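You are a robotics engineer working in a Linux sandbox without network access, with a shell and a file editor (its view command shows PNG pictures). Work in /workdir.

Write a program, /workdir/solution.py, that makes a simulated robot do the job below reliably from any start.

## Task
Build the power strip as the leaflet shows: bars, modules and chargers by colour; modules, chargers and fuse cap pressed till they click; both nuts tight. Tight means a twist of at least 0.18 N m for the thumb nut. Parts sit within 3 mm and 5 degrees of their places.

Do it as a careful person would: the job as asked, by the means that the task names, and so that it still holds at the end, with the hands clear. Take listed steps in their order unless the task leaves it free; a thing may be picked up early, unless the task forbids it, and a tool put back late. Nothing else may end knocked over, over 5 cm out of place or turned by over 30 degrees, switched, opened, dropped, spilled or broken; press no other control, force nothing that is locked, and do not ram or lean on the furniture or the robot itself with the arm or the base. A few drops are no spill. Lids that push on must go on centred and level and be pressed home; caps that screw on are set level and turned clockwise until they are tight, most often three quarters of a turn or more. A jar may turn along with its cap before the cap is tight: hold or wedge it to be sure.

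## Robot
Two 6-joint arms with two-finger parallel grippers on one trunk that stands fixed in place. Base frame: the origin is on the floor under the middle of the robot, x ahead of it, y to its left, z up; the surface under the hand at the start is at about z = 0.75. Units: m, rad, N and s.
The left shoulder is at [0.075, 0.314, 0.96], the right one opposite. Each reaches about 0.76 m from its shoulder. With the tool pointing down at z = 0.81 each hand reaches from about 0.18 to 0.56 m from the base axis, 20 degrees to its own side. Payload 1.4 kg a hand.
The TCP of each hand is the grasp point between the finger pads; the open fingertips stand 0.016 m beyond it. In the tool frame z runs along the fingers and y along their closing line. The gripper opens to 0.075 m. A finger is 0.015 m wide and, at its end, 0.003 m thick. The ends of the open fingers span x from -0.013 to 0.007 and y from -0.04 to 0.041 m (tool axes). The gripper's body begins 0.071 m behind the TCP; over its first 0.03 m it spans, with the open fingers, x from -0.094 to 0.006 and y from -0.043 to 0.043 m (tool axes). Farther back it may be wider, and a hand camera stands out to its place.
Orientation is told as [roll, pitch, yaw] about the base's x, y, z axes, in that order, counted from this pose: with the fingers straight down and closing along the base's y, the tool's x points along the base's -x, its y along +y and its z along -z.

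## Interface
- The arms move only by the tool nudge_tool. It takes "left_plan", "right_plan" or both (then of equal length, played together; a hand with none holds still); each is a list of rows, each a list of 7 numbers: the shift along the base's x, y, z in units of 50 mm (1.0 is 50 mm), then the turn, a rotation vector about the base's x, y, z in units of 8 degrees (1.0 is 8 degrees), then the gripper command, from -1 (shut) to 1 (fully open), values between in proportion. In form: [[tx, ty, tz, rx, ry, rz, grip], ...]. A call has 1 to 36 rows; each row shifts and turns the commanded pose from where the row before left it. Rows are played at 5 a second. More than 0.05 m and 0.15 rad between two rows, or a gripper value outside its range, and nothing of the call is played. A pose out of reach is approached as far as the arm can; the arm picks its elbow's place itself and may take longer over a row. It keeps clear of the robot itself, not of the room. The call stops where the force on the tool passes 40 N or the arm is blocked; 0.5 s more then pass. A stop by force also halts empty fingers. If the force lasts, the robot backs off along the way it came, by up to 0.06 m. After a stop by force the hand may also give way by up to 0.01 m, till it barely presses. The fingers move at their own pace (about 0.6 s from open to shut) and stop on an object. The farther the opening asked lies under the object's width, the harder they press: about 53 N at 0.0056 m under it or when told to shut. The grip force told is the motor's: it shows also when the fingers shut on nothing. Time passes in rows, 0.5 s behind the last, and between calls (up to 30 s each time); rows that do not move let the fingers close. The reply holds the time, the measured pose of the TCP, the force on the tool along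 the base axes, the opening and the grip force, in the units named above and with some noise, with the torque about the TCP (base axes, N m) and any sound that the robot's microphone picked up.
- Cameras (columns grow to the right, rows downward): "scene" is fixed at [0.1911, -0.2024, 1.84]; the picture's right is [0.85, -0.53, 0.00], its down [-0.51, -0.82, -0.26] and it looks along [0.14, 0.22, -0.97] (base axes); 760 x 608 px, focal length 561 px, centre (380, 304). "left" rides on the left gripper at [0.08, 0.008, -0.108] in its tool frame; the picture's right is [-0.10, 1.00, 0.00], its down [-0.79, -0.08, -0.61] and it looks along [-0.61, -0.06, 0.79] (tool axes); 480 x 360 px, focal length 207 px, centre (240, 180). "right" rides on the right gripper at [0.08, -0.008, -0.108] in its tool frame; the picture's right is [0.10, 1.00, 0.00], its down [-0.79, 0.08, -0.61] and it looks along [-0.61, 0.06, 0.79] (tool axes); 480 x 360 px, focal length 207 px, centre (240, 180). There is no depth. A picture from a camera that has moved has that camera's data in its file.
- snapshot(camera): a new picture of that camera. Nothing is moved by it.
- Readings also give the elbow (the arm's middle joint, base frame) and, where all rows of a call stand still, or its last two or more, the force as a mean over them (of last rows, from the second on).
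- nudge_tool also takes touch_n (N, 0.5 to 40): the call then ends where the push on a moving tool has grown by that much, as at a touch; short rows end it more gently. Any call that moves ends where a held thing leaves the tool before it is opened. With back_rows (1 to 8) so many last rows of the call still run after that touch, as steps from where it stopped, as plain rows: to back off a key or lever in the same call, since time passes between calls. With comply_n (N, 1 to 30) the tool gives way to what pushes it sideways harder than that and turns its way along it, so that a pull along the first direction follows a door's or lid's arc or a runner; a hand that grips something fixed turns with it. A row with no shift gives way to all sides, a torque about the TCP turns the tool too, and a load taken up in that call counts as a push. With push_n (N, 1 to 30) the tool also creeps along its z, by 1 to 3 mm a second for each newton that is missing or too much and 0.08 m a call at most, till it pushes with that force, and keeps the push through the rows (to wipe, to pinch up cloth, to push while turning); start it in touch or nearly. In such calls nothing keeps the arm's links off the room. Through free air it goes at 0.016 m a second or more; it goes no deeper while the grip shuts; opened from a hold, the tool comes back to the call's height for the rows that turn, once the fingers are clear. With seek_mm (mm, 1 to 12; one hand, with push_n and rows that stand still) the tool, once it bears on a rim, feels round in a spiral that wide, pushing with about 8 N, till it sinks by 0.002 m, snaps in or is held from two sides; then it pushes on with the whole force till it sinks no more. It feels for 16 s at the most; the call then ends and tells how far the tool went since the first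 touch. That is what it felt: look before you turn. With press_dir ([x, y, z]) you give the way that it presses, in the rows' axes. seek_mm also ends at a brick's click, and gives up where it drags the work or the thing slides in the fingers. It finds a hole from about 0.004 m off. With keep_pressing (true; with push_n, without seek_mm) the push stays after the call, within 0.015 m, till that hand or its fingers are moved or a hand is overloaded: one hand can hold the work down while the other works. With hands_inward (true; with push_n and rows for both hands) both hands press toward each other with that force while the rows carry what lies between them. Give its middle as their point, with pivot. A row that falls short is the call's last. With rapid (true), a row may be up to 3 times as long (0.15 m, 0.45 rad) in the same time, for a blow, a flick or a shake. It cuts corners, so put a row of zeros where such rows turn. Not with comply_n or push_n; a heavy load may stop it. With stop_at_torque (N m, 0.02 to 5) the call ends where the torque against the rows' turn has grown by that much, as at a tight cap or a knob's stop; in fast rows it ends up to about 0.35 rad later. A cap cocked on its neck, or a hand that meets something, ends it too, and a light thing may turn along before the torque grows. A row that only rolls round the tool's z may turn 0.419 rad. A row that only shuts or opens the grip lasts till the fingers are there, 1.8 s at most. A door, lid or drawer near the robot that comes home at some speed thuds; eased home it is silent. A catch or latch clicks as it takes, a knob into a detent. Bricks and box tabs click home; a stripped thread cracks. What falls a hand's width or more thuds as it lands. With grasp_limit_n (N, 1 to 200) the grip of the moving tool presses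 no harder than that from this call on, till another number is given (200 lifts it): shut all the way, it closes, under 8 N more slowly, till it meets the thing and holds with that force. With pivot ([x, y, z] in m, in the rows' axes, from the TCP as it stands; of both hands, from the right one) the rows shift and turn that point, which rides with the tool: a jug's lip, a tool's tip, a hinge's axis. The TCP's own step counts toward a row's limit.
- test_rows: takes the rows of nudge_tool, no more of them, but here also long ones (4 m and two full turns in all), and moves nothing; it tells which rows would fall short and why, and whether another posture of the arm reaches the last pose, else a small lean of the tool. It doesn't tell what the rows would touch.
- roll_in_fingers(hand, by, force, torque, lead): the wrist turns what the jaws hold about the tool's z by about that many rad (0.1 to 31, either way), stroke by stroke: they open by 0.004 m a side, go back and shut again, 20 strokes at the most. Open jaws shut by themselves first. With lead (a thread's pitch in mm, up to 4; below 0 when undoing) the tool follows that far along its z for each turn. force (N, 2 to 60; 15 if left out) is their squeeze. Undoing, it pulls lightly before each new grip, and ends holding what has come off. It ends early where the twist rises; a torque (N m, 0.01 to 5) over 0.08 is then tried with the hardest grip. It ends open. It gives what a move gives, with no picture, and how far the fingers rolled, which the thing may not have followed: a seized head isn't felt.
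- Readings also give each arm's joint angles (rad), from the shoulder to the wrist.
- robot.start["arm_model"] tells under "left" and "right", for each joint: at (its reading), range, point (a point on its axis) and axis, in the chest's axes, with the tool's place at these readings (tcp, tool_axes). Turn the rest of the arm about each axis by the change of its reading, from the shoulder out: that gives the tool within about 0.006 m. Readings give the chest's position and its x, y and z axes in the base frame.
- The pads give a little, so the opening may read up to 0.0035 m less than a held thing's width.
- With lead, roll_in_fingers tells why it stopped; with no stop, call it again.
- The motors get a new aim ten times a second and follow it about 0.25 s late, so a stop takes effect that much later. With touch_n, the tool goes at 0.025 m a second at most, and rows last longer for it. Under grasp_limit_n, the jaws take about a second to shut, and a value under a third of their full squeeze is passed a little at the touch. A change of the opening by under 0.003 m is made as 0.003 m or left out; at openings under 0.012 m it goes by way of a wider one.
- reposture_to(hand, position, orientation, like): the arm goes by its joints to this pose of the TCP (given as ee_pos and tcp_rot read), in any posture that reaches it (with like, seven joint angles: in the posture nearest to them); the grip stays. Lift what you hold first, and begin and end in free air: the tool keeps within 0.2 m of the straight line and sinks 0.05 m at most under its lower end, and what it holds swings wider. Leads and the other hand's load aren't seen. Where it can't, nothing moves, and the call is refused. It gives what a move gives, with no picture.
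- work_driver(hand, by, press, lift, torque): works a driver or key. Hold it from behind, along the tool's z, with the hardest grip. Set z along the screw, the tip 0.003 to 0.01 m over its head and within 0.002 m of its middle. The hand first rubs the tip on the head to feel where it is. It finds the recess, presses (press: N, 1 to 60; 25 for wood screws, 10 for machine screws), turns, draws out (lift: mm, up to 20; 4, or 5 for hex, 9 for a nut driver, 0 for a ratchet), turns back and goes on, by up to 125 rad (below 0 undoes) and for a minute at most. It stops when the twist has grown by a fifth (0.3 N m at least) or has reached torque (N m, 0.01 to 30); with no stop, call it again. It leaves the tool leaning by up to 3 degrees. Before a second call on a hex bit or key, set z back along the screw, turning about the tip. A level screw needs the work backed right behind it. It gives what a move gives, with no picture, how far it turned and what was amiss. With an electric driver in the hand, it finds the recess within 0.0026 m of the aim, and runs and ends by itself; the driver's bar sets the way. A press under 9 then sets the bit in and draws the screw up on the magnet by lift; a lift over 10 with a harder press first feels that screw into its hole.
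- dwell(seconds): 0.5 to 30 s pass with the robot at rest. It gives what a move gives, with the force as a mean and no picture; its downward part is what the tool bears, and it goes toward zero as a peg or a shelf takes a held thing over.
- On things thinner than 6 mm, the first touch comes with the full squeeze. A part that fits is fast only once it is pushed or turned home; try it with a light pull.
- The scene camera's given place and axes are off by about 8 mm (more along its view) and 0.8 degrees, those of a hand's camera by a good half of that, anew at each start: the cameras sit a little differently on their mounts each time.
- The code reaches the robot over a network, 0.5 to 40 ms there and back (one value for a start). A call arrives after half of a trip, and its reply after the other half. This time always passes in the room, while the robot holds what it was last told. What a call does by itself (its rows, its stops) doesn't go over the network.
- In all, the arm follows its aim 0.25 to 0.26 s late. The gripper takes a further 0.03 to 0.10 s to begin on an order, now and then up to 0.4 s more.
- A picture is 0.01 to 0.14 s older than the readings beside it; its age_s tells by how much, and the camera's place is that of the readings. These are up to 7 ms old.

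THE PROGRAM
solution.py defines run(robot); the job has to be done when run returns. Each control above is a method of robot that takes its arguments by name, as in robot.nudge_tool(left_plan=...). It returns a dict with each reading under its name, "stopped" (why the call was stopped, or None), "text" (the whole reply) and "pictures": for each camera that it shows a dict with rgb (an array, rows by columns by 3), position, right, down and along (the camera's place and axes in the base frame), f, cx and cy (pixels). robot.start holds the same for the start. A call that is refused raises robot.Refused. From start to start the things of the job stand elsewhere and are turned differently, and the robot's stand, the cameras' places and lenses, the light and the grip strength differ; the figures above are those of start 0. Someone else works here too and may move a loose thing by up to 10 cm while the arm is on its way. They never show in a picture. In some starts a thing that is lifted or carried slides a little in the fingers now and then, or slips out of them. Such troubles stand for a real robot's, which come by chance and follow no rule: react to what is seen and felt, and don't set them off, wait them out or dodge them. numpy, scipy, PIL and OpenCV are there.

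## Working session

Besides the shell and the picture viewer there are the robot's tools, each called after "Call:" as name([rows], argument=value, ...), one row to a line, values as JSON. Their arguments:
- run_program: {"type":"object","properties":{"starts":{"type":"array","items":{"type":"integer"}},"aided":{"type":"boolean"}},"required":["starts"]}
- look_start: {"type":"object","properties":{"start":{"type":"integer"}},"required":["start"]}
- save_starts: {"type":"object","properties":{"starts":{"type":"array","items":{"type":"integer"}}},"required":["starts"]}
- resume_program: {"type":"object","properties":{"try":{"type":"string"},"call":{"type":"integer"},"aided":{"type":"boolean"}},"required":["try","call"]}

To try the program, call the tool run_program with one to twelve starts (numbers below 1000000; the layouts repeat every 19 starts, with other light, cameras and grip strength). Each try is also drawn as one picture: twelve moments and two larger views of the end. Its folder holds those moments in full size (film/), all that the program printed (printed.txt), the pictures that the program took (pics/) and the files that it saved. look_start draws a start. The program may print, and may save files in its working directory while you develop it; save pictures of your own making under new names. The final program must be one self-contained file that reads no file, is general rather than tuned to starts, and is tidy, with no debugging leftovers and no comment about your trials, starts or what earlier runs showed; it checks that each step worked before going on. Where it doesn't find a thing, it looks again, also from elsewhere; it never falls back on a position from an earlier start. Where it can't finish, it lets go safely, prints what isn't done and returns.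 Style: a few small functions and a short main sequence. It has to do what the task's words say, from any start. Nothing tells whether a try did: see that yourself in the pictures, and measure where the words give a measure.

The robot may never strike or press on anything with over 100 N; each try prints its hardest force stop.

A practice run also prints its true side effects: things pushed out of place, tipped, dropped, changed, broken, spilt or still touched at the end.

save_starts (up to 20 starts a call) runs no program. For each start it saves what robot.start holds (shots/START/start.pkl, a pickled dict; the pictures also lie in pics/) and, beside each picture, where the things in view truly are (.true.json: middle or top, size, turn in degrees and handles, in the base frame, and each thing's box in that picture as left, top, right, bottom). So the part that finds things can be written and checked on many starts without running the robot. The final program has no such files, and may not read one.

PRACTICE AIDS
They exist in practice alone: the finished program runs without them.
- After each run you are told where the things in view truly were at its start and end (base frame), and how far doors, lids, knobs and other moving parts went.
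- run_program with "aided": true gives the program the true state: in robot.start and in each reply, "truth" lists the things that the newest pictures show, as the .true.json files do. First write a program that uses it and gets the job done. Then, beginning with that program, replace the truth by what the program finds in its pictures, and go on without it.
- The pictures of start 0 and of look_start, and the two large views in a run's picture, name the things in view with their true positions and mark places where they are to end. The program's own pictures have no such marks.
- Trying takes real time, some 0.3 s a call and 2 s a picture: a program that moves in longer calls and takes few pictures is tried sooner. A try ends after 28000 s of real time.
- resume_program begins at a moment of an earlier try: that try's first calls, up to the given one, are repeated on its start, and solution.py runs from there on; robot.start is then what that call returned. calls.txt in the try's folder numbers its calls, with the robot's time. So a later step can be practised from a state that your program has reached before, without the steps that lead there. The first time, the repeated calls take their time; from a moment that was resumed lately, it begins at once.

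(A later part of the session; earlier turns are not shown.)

```bash
cd /workdir && cat src/d_view.py src/e_arm.py
```

```text
# ---------------------------------------------------------------- pictures

OPPONENT = np.array([[0.33, 0.33, 0.33], [0.7, -0.7, 0], [0.4, 0.4, -0.8]], np.float32)


class View:
    """One picture, in brightness and two colour channels, scaled so that the table is white."""

    def __init__(self, picture, arm=None, postures=None):
        self.arm, self.postures, self.free = arm, postures, None
        self.focal, self.centre = picture["f"], np.array([picture["cx"], picture["cy"]]) - 0.5
        rgb = np.asarray(picture["rgb"], np.float32)
        self.extent = np.array(rgb.shape[1::-1])
        few = rgb[::4, ::4].reshape(-1, 3)
        grey = few[np.ptp(few, axis=1) <= 0.3 * few.max(1) + 5]
        low, high = np.percentile(grey.sum(1), [70, 92])
        white = grey[(grey.sum(1) >= low) & (grey.sum(1) <= high)].mean(0)
        self.image = rgb / np.maximum(white, 40) @ OPPONENT.T

    def pixels(self, points):
        return self.centre + self.focal * points[..., :2] / np.maximum(points[..., 2:], 1e-3)

    def rays(self, pixels):
        return np.c_[(pixels - self.centre) / self.focal, np.ones(len(pixels))]

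    def inside(self, pixels, margin=3):
        return ((pixels >= margin) & (pixels <= self.extent - 1 - margin)).all(-1)

    @lru_cache(12)
    def slopes(self, blur):
        smooth = cv2.GaussianBlur(self.image, (0, 0), blur)
        return [cv2.Scharr(smooth, -1, k, 1 - k, scale=np.hypot(blur, 1.1) * 2.5 / 32) for k in (1, 0)]

    def change(self, pixels, across, blur):
        """Change of colour over an edge at these pixels (samples x places x 2), along each sample's normal."""
        pixels = np.ascontiguousarray(pixels, np.float32)
        return sum(cv2.remap(slope, pixels, None, cv2.INTER_LINEAR) * across[:, k, None, None].astype(np.float32)
                   for k, slope in enumerate(self.slopes(blur)))


def first_hit(view, scene, pixels):
    """Depth and colour that the scene, a list of (shape, pose in the camera's frame), shows at the pixels."""
    depth, colour = np.full(len(pixels), 9.0), np.ones((len(pixels), 3))
    for shape, T in scene:
        corners = apply(T, shape.corners)
        box = view.pixels(corners)
        near = np.flatnonzero(((pixels >= box.min(0)) & (pixels <= box.max(0))).all(1))
        if len(near) and corners[:, 2].max() > 0:
            hit, solid = shape.cast(T, view.rays(pixels[near]))
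            closer = hit < depth[near]
            depth[near[closer]], colour[near[closer]] = hit[closer], shape.colours[solid[closer]]
    return depth, colour


def visible_edges(view, shape, T, others=(), most=500):
    """The edge points of a shape at T that nothing hides from the view."""
    points, faces = apply(T, shape.points), shape.faces @ T[:3, :3].T
    facing = np.einsum("nfk,nk->nf", faces, points) < 0
    rim, outward = facing[:, 0] != facing[:, 1], unit(faces.sum(1))
    sharp = (faces[:, 0] * faces[:, 1]).sum(1) < 0.8
    keep = np.flatnonzero((rim | (sharp & facing.all(1))) & (points[:, 2] > 0.02) & view.inside(view.pixels(points)))
    keep = keep[np.argsort(np.random.default_rng(0).random(len(keep)) * points[keep, 2] ** 2)[:3 * most]]
    points, outward, radius = points[keep], outward[keep], shape.radius[keep] * sharp[keep, None]
    side = unit(np.cross(points, shape.tangents[keep] @ T[:3, :3].T))
    side *= np.where((side * outward).sum(1) < 0, -1, 1)[:, None]
    across = unit(side[:, :2])
    probes = view.pixels(points) + np.array([-1.3, -0.25, 0.25, 1.3])[:, None, None] * across
    depth, colour = first_hit(view, [(shape, T), *others], probes.reshape(-1, 2))
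    depth, colour = depth.reshape(4, -1) - points[:, 2], colour.reshape(4, -1, 3)
    slack = np.where(sharp[keep], 1.5, 6) * points[:, 2] / view.focal
    contrast = (colour[2] + colour[3] - colour[0] - colour[1]) / 2 @ OPPONENT.T
    bend = np.abs(depth[0] - depth[1] - depth[2] + depth[3]) + np.abs(depth[1] - depth[2] - (depth[0] - depth[3]) / 5.2)
    own = (colour[1] == shape.colours[shape.owner[keep]]).all(1)
    good = own & (depth[1:3].min(0) > -slack) & (depth.min(0) > -6 * slack) & ((size(contrast) > 0.05) | (bend > 0.4 * slack))
    contrast[(colour[1:3] == COLOURS["chrome"]).all(2).any(0)] = 0
    contrast[(colour[1:3] == COLOURS["brass"]).all(2).any(0), 0] = 0
    points += radius * (np.where(rim[keep, None], side, outward) - 1.41 * outward)
    good = np.flatnonzero(good)[:most]
    return Edges(view, apply(inv(T), points[good]), across[good], contrast[good], keep[good])


class Edges:
    """Edge points of one thing, their normals in a view, and the change of colour expected over each."""

    def __init__(self, view, points, across, contrast, index=None):
        self.view, self.points, self.across, self.plain, self.index = view, points, across, size(contrast) < 0.16, index
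        self.gain = np.ones(contrast.shape, np.float32)
        self.gain[:, 0] = np.where(size(contrast[:, 1:]) > 0.14, np.minimum(2 * np.abs(contrast[:, 0]), 0.5), 1)
        self.contrast = np.float32(contrast * self.gain)
        self.weight = np.where(self.plain, 0.4, 1.0)

    def strength(self, pixels, blur):
        """How like its expected edge each point's surroundings are at these pixels; 1 is a clear edge."""
        change = self.view.change(pixels, self.across, blur) * self.gain[:, None]
        along = np.einsum("nkc,nc->nk", change, unit(self.contrast))
        astray = np.sqrt(np.maximum(np.einsum("nkc,nkc->nk", change, change) - along ** 2, 0))
        coloured = (along - 0.6 * astray) / (0.03 + 0.25 * size(self.contrast)[:, None])
        return np.where(self.plain[:, None], np.abs(change[..., 0]) / 0.09, np.maximum(coloured, 0))

    def scores(self, poses, blur):
        """Share of the edges that the picture bears out, for each of many poses."""
        points = np.einsum("kij,nj->nki", poses[:, :3, :3], self.points, optimize=True) + poses[:, :3, 3]
        return self.weight @ np.tanh(0.6 * self.strength(self.view.pixels(points), blur)) / max(self.weight.sum(), 1e-9)

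    def offsets(self, T, reach):
        """Pixels from each point to the nearest fitting edge, its weight, and how a step of T changes them."""
        points = apply(T, self.points)
        steps = np.arange(-reach - 0.5, reach + 0.6, 0.5)
        s = self.strength(self.view.pixels(points)[:, None] + steps[:, None] * self.across[:, None], 0.7)
        peak = (s[:, 1:-1] >= s[:, :-2]) & (s[:, 1:-1] > s[:, 2:]) & (s[:, 1:-1] > 0.45)
        merit = peak * np.tanh(0.6 * s[:, 1:-1]) * np.exp(-0.8 * (steps[1:-1] / reach) ** 2)
        row, best = np.arange(len(s)), merit.argmax(1) + 1
        before, top, after = s[row, best - 1], s[row, best], s[row, best + 1]
        offset = steps[best] + 0.25 * np.clip((after - before) / np.maximum(2 * top - before - after, 1e-6), -1, 1)
        pull = np.c_[self.across, -(self.across * points[:, :2]).sum(1) / points[:, 2]] * self.view.focal / points[:, 2:]
        slope = np.c_[pull, np.cross(points - T[:3, 3], pull)]
        return offset, self.weight * (merit.max(1) > 0) * np.minimum(top, 1), slope


def best_guess(sights, shape, T, spread):
    """The best-fitting of many poses drawn around T with this covariance, narrowed down round by round.

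    Each sight is a view, the pose of T's frame before its camera, and the other shapes that it shows."""
    random, root = np.random.default_rng(1), np.linalg.cholesky(spread + 1e-14 * np.eye(6))
    mean, shrunk, best = np.zeros(6), np.eye(6), T
    for _ in range(7):
        draws = mean + np.vstack([np.zeros(6), random.normal(size=(700, 6))]) @ shrunk.T
        poses, scores, scatter = many_moved(T, draws @ root.T), -0.002 * size(draws) ** 2, 0
        for view, frame, others in sights:
            edges, shown = visible_edges(view, shape, frame @ best, others, 160), frame @ poses
            if len(edges.points) >= 10:
                scatter = np.median([size(view.pixels(shown[:, :3, :3] @ p + shown[:, :3, 3]).std(0)) for p in edges.points[:9]])
                scores += edges.scores(shown, float(np.clip(np.round(scatter / 3), 1, 4))) / len(sights)
        order = np.argsort(-scores)[:30]
        mean, best = draws[order[0]], poses[order[0]]
        if scatter < 2.5 / len(sights):
            break
        shrunk = np.linalg.cholesky(np.cov(draws[order].T) + 0.05 * shrunk @ shrunk.T)
    return best


def colour_votes(view, shape, T, others):
    """For pixels that should show a shape: the brightness expected there, and whether the colour is like its own."""
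    inner = shape.body.min(0) + np.ptp(shape.body, axis=0) * np.random.default_rng(3).uniform(0.15, 0.85, (200, 3))
    pixels = view.pixels(apply(T, inner))
    pixels = pixels[view.inside(pixels)].round()
    depth, solid = shape.cast(T, view.rays(pixels))
    shown = (depth < first_hit(view, others, pixels)[0]) & shape.matt[solid]
    seen, wanted = view.image[tuple(pixels[shown].astype(int).T[::-1])], shape.colours[solid[shown]] @ OPPONENT.T
    tint, hue = seen[:, 1:] / (seen[:, :1] + 0.05), wanted[:, 1:] / (wanted[:, :1] + 0.05)
    nearest = hue * np.clip((tint * hue).sum(1) / (size(hue) ** 2 + 1e-6), 0.35, 1.8)[:, None]
    light = seen[:, 0] / wanted[:, 0]
    return np.c_[wanted[:, 0], (size(tint - nearest) < 0.13 + 0.12 * size(nearest)) & (light > 0.25) & (light < 2.2)]


def colour_fit(votes):
    """From 0.3 to 1: how well the worst of a shape's main colours is borne out."""
    groups = [votes[votes[:, 0] == light, 1] for light in np.unique(votes[:, 0])]
    return min([1.0] + [0.3 + 1.2 * group.mean() for group in groups if len(group) > max(15, len(votes) / 4)])


def weigh(lines, weight, slope, offset):
    """Least-squares sums for edge points, where each straight line may show a quarter of a pixel off as a whole."""
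    rows, members = np.c_[slope, offset], (np.unique(lines)[:, None] == lines) * weight
    sums = members @ rows
    total = rows.T @ (rows * weight[:, None]) - sums.T @ (sums / (members.sum(1, keepdims=True) + 16))
    return total[:6, :6], total[:6, 6]


def fit_shape(view, shape, expected, spread, others):
    """Fits a shape to a view. Gives its pose, the share of edges found, and the evidence as (information, pull)."""
    T, prior = best_guess([(view, np.eye(4), others)], shape, expected, spread), np.linalg.inv(spread + 1e-14 * np.eye(6))
    for reaches in ((3, 2.5), (2, 1.5, 1.5)):
        edges = visible_edges(view, shape, T, others)
        if len(edges.points) < 10:
            return T, 0.0, None
        for reach in reaches:
            offset, weight, slope = edges.offsets(T, reach)
            share = edges.weight @ ((weight > 0) & (np.abs(offset) < 0.9)) / edges.weight.sum()
            information, pull = weigh(shape.lines[edges.index], 4 * weight / (1 + (3 * offset / reach) ** 2), slope, offset)
            pull += information @ gap(T, expected)
            T = moved(expected, np.linalg.solve(information + prior, pull))
    return T, share, (information, pull)


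# ---------------------------------------------------------------- arms

DOWN = pose(axes=np.diag([-1.0, 1.0, -1.0]))
UPPER_ARM, FOREARM, ELBOW_BEND, WRIST = 0.264, np.hypot(0.245, 0.06), np.arctan2(0.06, 0.245), 0.074
WRIST_TO_TOOL = np.array([0.044, 0, 0.1663])
JOINT_LOW, JOINT_HIGH = np.array([[-2.0, -1.0, 0.45, -1.535, -1.535, -2.059], [2.0, 2.059, 2.75, 1.535, 1.535, 2.059]])
FRICTION, STIFFNESS = np.array([0.13, 0.35, 0.3, 0.25, 0.25, 0.27]) * DEG, np.array([80, 80, 80, 10, 10, 10])
OPEN = 0.075


def forward(side, q):
    """Tool pose for the joint angles, which all count about the base's positive axes when the tool hangs down."""
    elbow, pitch = q[1] + q[2] - ELBOW_BEND, q[1] + q[2] + q[3] - np.pi
    out = 0.02 + UPPER_ARM * np.sin(q[1]) + FOREARM * np.sin(elbow) - WRIST * np.sin(pitch)
    up = UPPER_ARM * np.cos(q[1]) + FOREARM * np.cos(elbow) - WRIST * np.cos(pitch)
    axes = turn(Z * q[0]) @ turn(Y * pitch) @ turn(X * q[4]) @ turn(Z * q[5]) @ DOWN[:3, :3]
    return pose(axes @ WRIST_TO_TOOL + [0.06 + out * np.cos(q[0]), 0.3 * side + out * np.sin(q[0]), 0.96 + up], axes)


def backward(side, T):
    """Joint angles for one or many tool poses; beyond its reach the arm comes out stretched."""
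    wrist = T[..., :3, 3] - T[..., :3, :3] @ WRIST_TO_TOOL - [0.06, 0.3 * side, 0.96]
    heading = np.arctan2(wrist[..., 1], wrist[..., 0])
    cos, sin, axes = np.cos(heading)[..., None], np.sin(heading)[..., None], T[..., :3, :3] @ DOWN[:3, :3]
    ahead, left = cos * axes[..., 0, :] + sin * axes[..., 1, :], cos * axes[..., 1, :] - sin * axes[..., 0, :]
    pitch = np.arctan2(ahead[..., 2], axes[..., 2, 2])
    out, up = size(wrist[..., :2]) - 0.02 + WRIST * np.sin(pitch), wrist[..., 2] + WRIST * np.cos(pitch)
    bend = np.arccos(np.clip((out ** 2 + up ** 2 - UPPER_ARM ** 2 - FOREARM ** 2) / (2 * UPPER_ARM * FOREARM), -1, 0.996))
    shoulder = np.arctan2(out, up) - np.arctan2(FOREARM * np.sin(bend), UPPER_ARM + FOREARM * np.cos(bend))
    return np.stack([heading, shoulder, bend + ELBOW_BEND, pitch - shoulder - bend - ELBOW_BEND + np.pi,
                     np.arcsin(np.clip(-left[..., 2], -1, 1)), np.arctan2(left[..., 0], left[..., 1])], -1)


def joint_room(q):
    return np.minimum(q - JOINT_LOW, JOINT_HIGH - q).min(-1)


def hand_pose(place, yaw=0.0, pitch=0.0, roll=0.0):
    """Fingers down, then pitched so that they point away from the camera's side, then turned; in degrees."""
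    return pose(place) @ turned(Z, yaw) @ turned(X, roll) @ turned(Y, -pitch) @ DOWN


class Arm:
    """An arm's readings, and its estimated errors: of its base, joint zeros, sag, play and tool, and a passing rest."""
    ERRORS = np.r_[doubt((3, 5, 6), 0.6), np.array([0.6, 0.8, 0.8, 3.5, 1.5, 1.8, 0.5, 0.5, 0.5, 0.05]) * DEG,
                   doubt((0.7, 0.7, 2), 0.3), doubt(0.9, 0.2)]

    def __init__(self, name, start):
        self.name, self.side = name, 1 if name == "left" else -1
        self.error, self.play, self.q, self.slot = np.zeros(len(self.ERRORS)), 0.0, np.zeros(6), None
        self.read(start)
        picture = start["pictures"][name]
        axes = Rotation.from_matrix(np.c_[picture["right"], picture["down"], picture["along"]]).as_matrix()
        self.mount = inv(self.reading) @ pose(picture["position"], axes)
        self.aim, self.trim, self.opening, self.held, self.held_width = self.reading, np.zeros(6), OPEN, None, 0.0

    def read(self, reply):
        axes = Rotation.from_euler("xyz", reply[self.name + "_tcp_rot"]).as_matrix()
        self.reading = pose(reply[self.name + "_ee_pos"], axes) @ DOWN
        q = backward(self.side, self.reading)
        self.play, self.q = np.clip(self.play + (q[0] - self.q[0]) / (0.15 * DEG), -1, 1), q
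        self.width = reply[self.name + "_gripper_width"]
        self.force = np.array(reply.get(self.name + "_mean force", reply[self.name + "_ft_force"]))
        self.torque = np.array(reply[self.name + "_ft_torque"])

    def bent(self, q, e):
        """How far the joints truly stand from their readings."""
        q1, q2, q3, q4 = np.moveaxis(q[..., 1:5], -1, 0)
        return e[6:12] + np.stack(np.broadcast_arrays(-(0.12 * DEG + e[15]) * self.play, DEG + e[12] * (np.sin(q1) - 0.7), 0,
                                                      (0.7 * DEG + e[13]) * np.sin(q1 + q2 + q3), -(0.9 * DEG + e[14]) * np.sin(q4), 0), -1)

    def base(self, e):
        foot = pose([0.06, 0.3 * self.side, 0.92])
        return moved(foot, np.r_[0, 0, 0, e[3:6] - Y * 1.2 * DEG]) @ inv(foot)

    def shift(self, q, e, sense):
        """The shift that offsets most of the wrist's error; it fades as the elbow straightens."""
        full = e[:3] + X * 0.21 * e[9]
        out = full[0] * np.cos(q[..., 0]) + full[1] * np.sin(q[..., 0])
        most = 0.017 * (q[..., 2] - ELBOW_BEND - sense * np.sign(out) * 4 * DEG)
        return full * np.clip(most / (np.abs(out) + 1e-9), 0, 1)[..., None]

    def where(self, q=None, error=None):
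        """Where the tool truly is at these joint readings."""
        q, e = self.q if q is None else q, self.error if error is None else error
        T = self.base(e) @ forward(self.side, q + self.bent(q, e)) @ moved(np.eye(4), e[16:22])
        return moved(T, e[22:] + np.r_[self.shift(q, e, 1), 0, 0, 0])

    def joints_for(self, poses):
        """The joint readings at which the tool truly has this pose, or each of these."""
        e, poses = self.error, np.array(poses)
        poses[..., :3, 3] -= e[22:25]
        poses[..., :3, :3] = turn(-e[25:]) @ poses[..., :3, :3]
        poses = inv(self.base(e)) @ poses @ inv(moved(np.eye(4), e[16:22]))
        poses[..., :3, 3] -= self.shift(backward(self.side, poses), e, -1)
        q = backward(self.side, poses)
        return q - self.bent(q - self.bent(q, e), e)

    def strain(self, wrench):
        """How far the soft joints must be aimed ahead for the tool to exert this force and torque."""
        return np.array([gap(forward(self.side, self.q + 1e-5 * e), forward(self.side, self.q)) for e in np.eye(6)]) / 1e-5 @ wrench / STIFFNESS

    def felt_aim(self):
        """Where the motors aim, to judge by their upright effort; the rest is mostly friction."""
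        return forward(self.side, self.q - self.strain(np.r_[self.force * Z, self.torque * Z]))

    def slopes(self, count):
        slopes, here = np.zeros((6, count)), self.where()
        nudged = np.array([self.where(error=self.error + 1e-5 * e) for e in np.eye(len(self.error))])
        spins = nudged[:, :3, :3] @ here[:3, :3].T
        slopes[:, self.slot] = np.c_[nudged[:, :3, 3] - here[:3, 3], spins[:, [2, 0, 1], [1, 2, 0]]].T / 1e-5
        return slopes

    def absorb(self, step):
        self.error = self.error + step

    def hand(self):
        """The gripper's shapes in the tool's frame."""
        return [(PALM, np.eye(4))] + [(FINGERS[side], pose(Y * side * self.width / 2)) for side in ENDS]


def finger_edges(view, width, mount):
    counts = (size(np.diff(FINGER_OUTLINE, axis=0)) / MM).astype(int) + 2
    pairs = list(zip(FINGER_OUTLINE, FINGER_OUTLINE[1:], counts))
    points = np.vstack([a + (b - a) * (np.arange(n)[:, None] + 0.5) / n for a, b, n in pairs]) + Y * width / 2
    tangents = np.vstack([np.tile(b - a, (n, 1)) for a, b, n in pairs])
    points, tangents = np.vstack([points, points * [1, -1, 1]]), np.vstack([-tangents, tangents * [1, -1, 1]])
    across = unit(np.cross(apply(inv(mount), points), tangents @ mount[:3, :3])[:, :2])
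    return Edges(view, points, across, np.tile([0.5, 0, 0], (len(points), 1)))


def fit_mount(shots, told):
    """The camera's true place on the hand, from pictures of the fingers at several openings, and how well it fits."""
    spread = doubt(6, 0.5)
    draws = np.random.default_rng(2).normal(size=(4000, 6)) * doubt(6, 0.01)
    poses = np.linalg.inv(many_moved(told, draws))
    mount = inv(poses[np.argmax(sum(finger_edges(view, width, told).scores(poses, 3.0) for view, width in shots))])
    for reach in (6, 5, 4, 3, 2, 2, 1.5, 1.5):
        found = [finger_edges(view, width, mount).offsets(inv(mount), reach) for view, width in shots]
        offset, weight, slope = map(np.concatenate, zip(*found))
        slope = -slope @ both(mount[:3, :3].T) @ carried(mount, np.eye(4))
        weight = 3 * weight / (1 + (3 * offset / reach) ** 2)
        mount = moved(mount, np.linalg.solve(slope.T @ (slope * weight[:, None]) + np.diag(spread ** -2),
                                             slope.T @ (weight * offset) + gap(told, mount) / spread ** 2))
    return mount, np.mean((weight > 0) & (np.abs(offset) < 0.8))
```

```bash
cd /workdir && cat src/f_world.py src/g_motion.py
```

```text
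# ---------------------------------------------------------------- what is known

class Part:
    """A thing, with its pose on its parent: the table (None), the chassis or an arm."""

    def __init__(self, name):
        self.name, self.kind, self.shape = name, name.split()[-1], SHAPES[name]
        self.parent, self.local, self.slot, self.measured_in = None, np.eye(4), None, None
        self.long, self.proof = self.shape.high[0] > 0.06, 0.35 if name.startswith("white") else 0.5
        self.home, self.taken, self.seat, self.failed = None, np.eye(4), None, []
        self.inspected, self.fitted, self.strokes = False, False, 0

    def where(self):
        return self.parent.where() @ self.local if self.parent else self.local

    def tipped(self):
        return abs(self.where()[2, 2]) < 0.5

    def slopes(self, count):
        above = self.parent.where() if self.parent else np.eye(4)
        slopes = carried(above, self.where()) @ self.parent.slopes(count) if self.parent else np.zeros((6, count))
        slopes[:, self.slot] = both(above[:3, :3])
        return slopes

    def absorb(self, step):
        self.local = moved(self.local, step)


class World:
    """A Kalman filter over the errors of both arms and the poses of all parts."""

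    def __init__(self, start):
        self.cov, self.parts = np.zeros((0, 0)), []
        self.arms = [self.enrol(Arm(name, start), Arm.ERRORS) for name in ("left", "right")]

    def enrol(self, item, spread):
        item.slot = len(self.cov) + np.arange(len(spread))
        self.cov = np.pad(self.cov, (0, len(spread)))
        self.cov[item.slot, item.slot] = spread ** 2
        return item

    def add(self, name):
        return self.enrol(Part(name), np.zeros(6))

    def loosen(self, item, spread, keep=1.0):
        """Makes a part's pose, or an arm's passing error, less certain by standard deviations or by a covariance."""
        slot = item.slot[-6:]
        self.cov[slot] *= keep
        self.cov[:, slot] *= keep
        self.cov[np.ix_(slot, slot)] += np.diag(spread ** 2) if spread.ndim == 1 else spread

    def put(self, part, parent, local, spread):
        self.forget(part)
        self.parts.append(part)
        part.parent, part.local, part.measured_in = parent, local, None
        self.loosen(part, spread, keep=0)

    def forget(self, part):
        self.parts = [other for other in self.parts if other is not part]

    def relative(self, part, frame, offset=np.eye(4)):
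        """A part's pose seen from a frame (an arm, a part or the table), and its slopes over the filter's state."""
        origin, T, slopes = frame.where() if frame else np.eye(4), part.where(), part.slopes(len(self.cov))
        if frame:
            slopes = slopes - carried(origin, T) @ frame.slopes(len(self.cov))
        return inv(origin @ offset) @ T, both((origin @ offset)[:3, :3].T) @ slopes

    def attach(self, part, parent, spread):
        change = np.eye(len(self.cov))
        part.local, change[part.slot] = self.relative(part, parent)
        part.parent, part.measured_in, self.cov = parent, None, change @ self.cov @ change.T
        self.loosen(part, spread)

    def correct(self, slopes, information, pull):
        gain = self.cov @ slopes.T @ np.linalg.inv(np.eye(6) + information @ slopes @ self.cov @ slopes.T)
        self.cov = self.cov - gain @ information @ slopes @ self.cov
        self.cov = (self.cov + self.cov.T) / 2
        for item in self.arms + self.parts:
            item.absorb((gain @ pull)[item.slot])

    def expect(self, part, local, spread):
        """Takes in that a part must lie near this pose on its parent."""
        self.correct(np.eye(len(self.cov))[part.slot], np.diag(spread ** -2), gap(local, part.local) / spread ** 2)

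    def read(self, reply):
        for arm in self.arms:
            before, force = arm.reading, arm.force
            arm.read(reply)
            way = size(gap(arm.reading, before) * [1, 1, 1, 0.2, 0.2, 0.2]) + abs(arm.force[2] - force[2]) * MM
            keep = np.exp(-way / 0.08)
            arm.error[-6:] *= keep
            self.loosen(arm, Arm.ERRORS[-6:] * np.sqrt(1 - keep ** 2 + min(way / (5 * MM), 0.3)), keep)

    def saved(self):
        return self.cov.copy(), [arm.error.copy() for arm in self.arms], [(p, p.parent, p.local) for p in self.parts]

    def restore(self, saved):
        self.cov, self.parts = saved[0].copy(), [part for part, _, _ in saved[2]]
        for arm, error in zip(self.arms, saved[1]):
            arm.error = error.copy()
        for part, parent, local in saved[2]:
            part.parent, part.local = parent, local

    def postures(self):
        return [(arm.reading, arm.q, arm.play, arm.width) for arm in self.arms]

    def recall(self, postures):
        """Sets the arms as they stood at another moment, to use a picture from then."""
        for arm, posture in zip(self.arms, postures):
            arm.reading, arm.q, arm.play, arm.width = posture
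            arm.error[-6:] = 0
            self.loosen(arm, Arm.ERRORS[-6:], keep=0)

    @contextmanager
    def looking_back(self):
        now = self.postures()
        yield
        self.recall(now)

    def hint(self, arm, part, T, spread):
        """Takes in that a part shows near T as reckoned by this arm."""
        local, slopes = self.relative(part, arm)
        self.correct(slopes, np.diag(spread ** -2), gap(inv(arm.where()) @ T, local) / spread ** 2)

    def scene(self, camera, without=None):
        """All shapes with their poses in a camera's frame."""
        robot = [(shape, arm.where() @ T) for arm in self.arms for shape, T in arm.hand()] + [(CHEST, np.eye(4))]
        return [(shape, inv(camera) @ T) for shape, T in robot + [(p.shape, p.where()) for p in self.parts if p is not without]]

    def see(self, arm, view, part, slips=()):
        """Updates a part from a picture and gives the share of its edges found; None where it is out of sight.

        Slips are covariances of further ways it may have moved, taken on only where they fit the picture clearly better."""
        T, slopes = self.relative(part, arm, arm.mount)
        others = self.scene(arm.where() @ arm.mount, part)
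        edges = visible_edges(view, part.shape, T, others)
        if len(edges.points) < min(len(part.shape.points) / 30, 60):
            return None
        spread, own = slopes @ self.cov @ slopes.T, slopes[:, part.slot]
        range_error = T[:3, 3] * size(T[:3, 3]) / view.focal / np.ptp(part.shape.body, axis=0).max()
        floor = np.diag(doubt(0.12, 0.04) ** 2) + np.pad(np.outer(range_error, range_error), (0, 3))
        steady, share, evidence = fit_shape(view, part.shape, T, spread + floor, others)
        taken = np.zeros(6)
        for slip in slips if share < 0.85 else ():
            slipped, other, found = fit_shape(view, part.shape, T, spread + floor + own @ slip @ own.T, others)
            shift = ((view.pixels(apply(slipped, edges.points)) - view.pixels(apply(steady, edges.points))) * edges.across).sum(1)
            if other > share + 0.08 and (part.parent is None or share < part.proof or np.abs(shift).max() > 2):
                share, evidence, taken = other, found, slip
        if share >= part.proof and (part.measured_in is not arm or taken.any()):
            part.measured_in = arm if part.parent is arm else part.measured_in
            self.loosen(part, taken)
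            soften = np.linalg.inv(np.eye(6) + evidence[0] @ floor)
            self.correct(slopes, soften @ evidence[0], soften @ evidence[1])
        note("see", arm.name, part.name, len(edges.points), round(share, 2), taken.any(), gap(self.relative(part, arm, arm.mount)[0], T))  #D
        return share


# ---------------------------------------------------------------- moving

# The upward force (N) beyond which a hand surely bears on something.
BEARING = 5


class Trouble(Exception):
    """A step did not work."""


def lerp(start, end, stride, swing=6 * DEG):
    """Poses along the straight way, without its start."""
    step = gap(end, start)
    count = int(max(1, np.ceil(size(step[:3]) / stride), np.ceil(size(step[3:]) / swing)))
    return [moved(start, step * (k + 1) / count) for k in range(count)]


class Rig:
    """The robot together with what is known of its surroundings."""

    def __init__(self, robot):
        self.robot, self.world = robot, World(robot.start)
        self.arms, self.chassis, self.blank = self.world.arms, self.world.add("chassis"), self.world.saved()
        self.heard, self.kit, self.spots = "", [], []

    def other(self, arm):
        return self.arms[arm.side > 0]

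    def send(self, arm, steps, **options):
        grip = float(np.clip(2 * arm.opening / OPEN - 1, -1, 1))
        rows = [[*map(float, (step / doubt(50, 8)).round(5)), grip] for step in steps]
        try:
            reply = self.robot.nudge_tool(**{arm.name + "_plan": rows}, **options)
        except self.robot.Refused as refusal:
            arm.aim = arm.felt_aim()
            raise Trouble(f"a move was refused: {refusal}")
        self.world.read(reply)
        self.heard += reply["text"]
        return reply

    def play(self, arm, aims, rest=1, **options):
        """Sends the arm's aim through these poses, then rests for some rows. Gives why it stopped early, if it did."""
        steps = [gap(b, a) for a, b in zip([arm.aim] + aims, aims)] + [np.zeros(6)] * rest
        arm.aim = ([arm.aim] + aims)[-1]
        for first in range(0, len(steps), 36):
            reply = self.send(arm, steps[first:first + 36], **options)
            if reply["stopped"] or "out of reach" in reply["text"]:
                self.send(arm, [np.zeros(6)] * 2)
                arm.aim, arm.trim = arm.felt_aim(), np.zeros(6)
                break
        played(arm, steps, options, reply)  #D
        other = self.other(arm)
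        if "meet the other arm" in reply["text"] and not other.held:
            self.line(other, moved(other.where(), Y * other.side * 0.03))
        return reply["stopped"]

    def follow(self, arm, joints, rest=1, press=0.0, twist=0.0, learn=0.5, **stop):
        """Moves through these joint angles, aiming ahead by what friction takes, a downward push (N) and a clockwise twist (N m).

        Tells whether it was stopped, which is only to be expected while it pushes."""
        aims, way, strain = [arm.aim], 0, arm.strain(np.r_[-press * Z, -twist * Z])
        for before, q in zip([arm.q, *joints], joints):
            way = np.clip(way + (q - before) / (0.5 * FRICTION), -1, 1)
            aims += lerp(aims[-1], moved(forward(arm.side, q + way * FRICTION + strain), arm.trim), 0.012 if press else 0.049, 0.149)
        stopped = self.play(arm, aims[1:], rest, **stop)
        if stopped and press <= 0:
            raise Trouble("the arm was stopped")
        if arm.force[2] < BEARING:
            arm.trim = np.clip(arm.trim + learn * gap(forward(arm.side, joints[-1]), arm.reading), -doubt(20, 5), doubt(20, 5))
        return bool(stopped)

    def line(self, arm, T, stride=0.012, **options):
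        self.follow(arm, arm.joints_for(lerp(arm.where(), T, stride)), **options)

    def ease(self, arm):
        """Takes back the push of a hand that bears on something, and tells whether it did."""
        bears = arm.force[2] > BEARING
        if bears:
            self.follow(arm, [arm.q], learn=0)
        return bears

    def reach(self, arm, T, tolerance=0.8 * MM):
        """Moves straight to a pose, and corrects what is left."""
        for allowed in tolerance * np.array([1, 1, 1, 1.3, 1.7, 2.5]):
            if size(gap(T, arm.where()) * [1, 1, 0.5, 0.05, 0.05, 0.05]) < allowed:
                return
            self.line(arm, T)
            note("  miss", gap(arm.where(), T))  #D
            if self.ease(arm):
                break
        raise Trouble("the hand cannot get there")

    def swing(self, arm, T, rest=1):
        """Moves by the joints."""
        goal = arm.joints_for(T)
        count = int(np.abs((goal - arm.q) * [2, 2, 2, 1.3, 1.3, 1]).max() / 0.12) + 1
        self.follow(arm, np.linspace(arm.q, goal, count + 1)[1:], rest)

    def grip(self, arm, opening, squeeze=200):
        arm.opening = opening
        self.play(arm, [], 2, grasp_limit_n=squeeze)

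    def view(self, arm):
        picture = self.robot.snapshot(camera=arm.name)["pictures"][arm.name]
        shot(self, arm, picture)  #D
        return View(picture, arm, self.world.postures())
```

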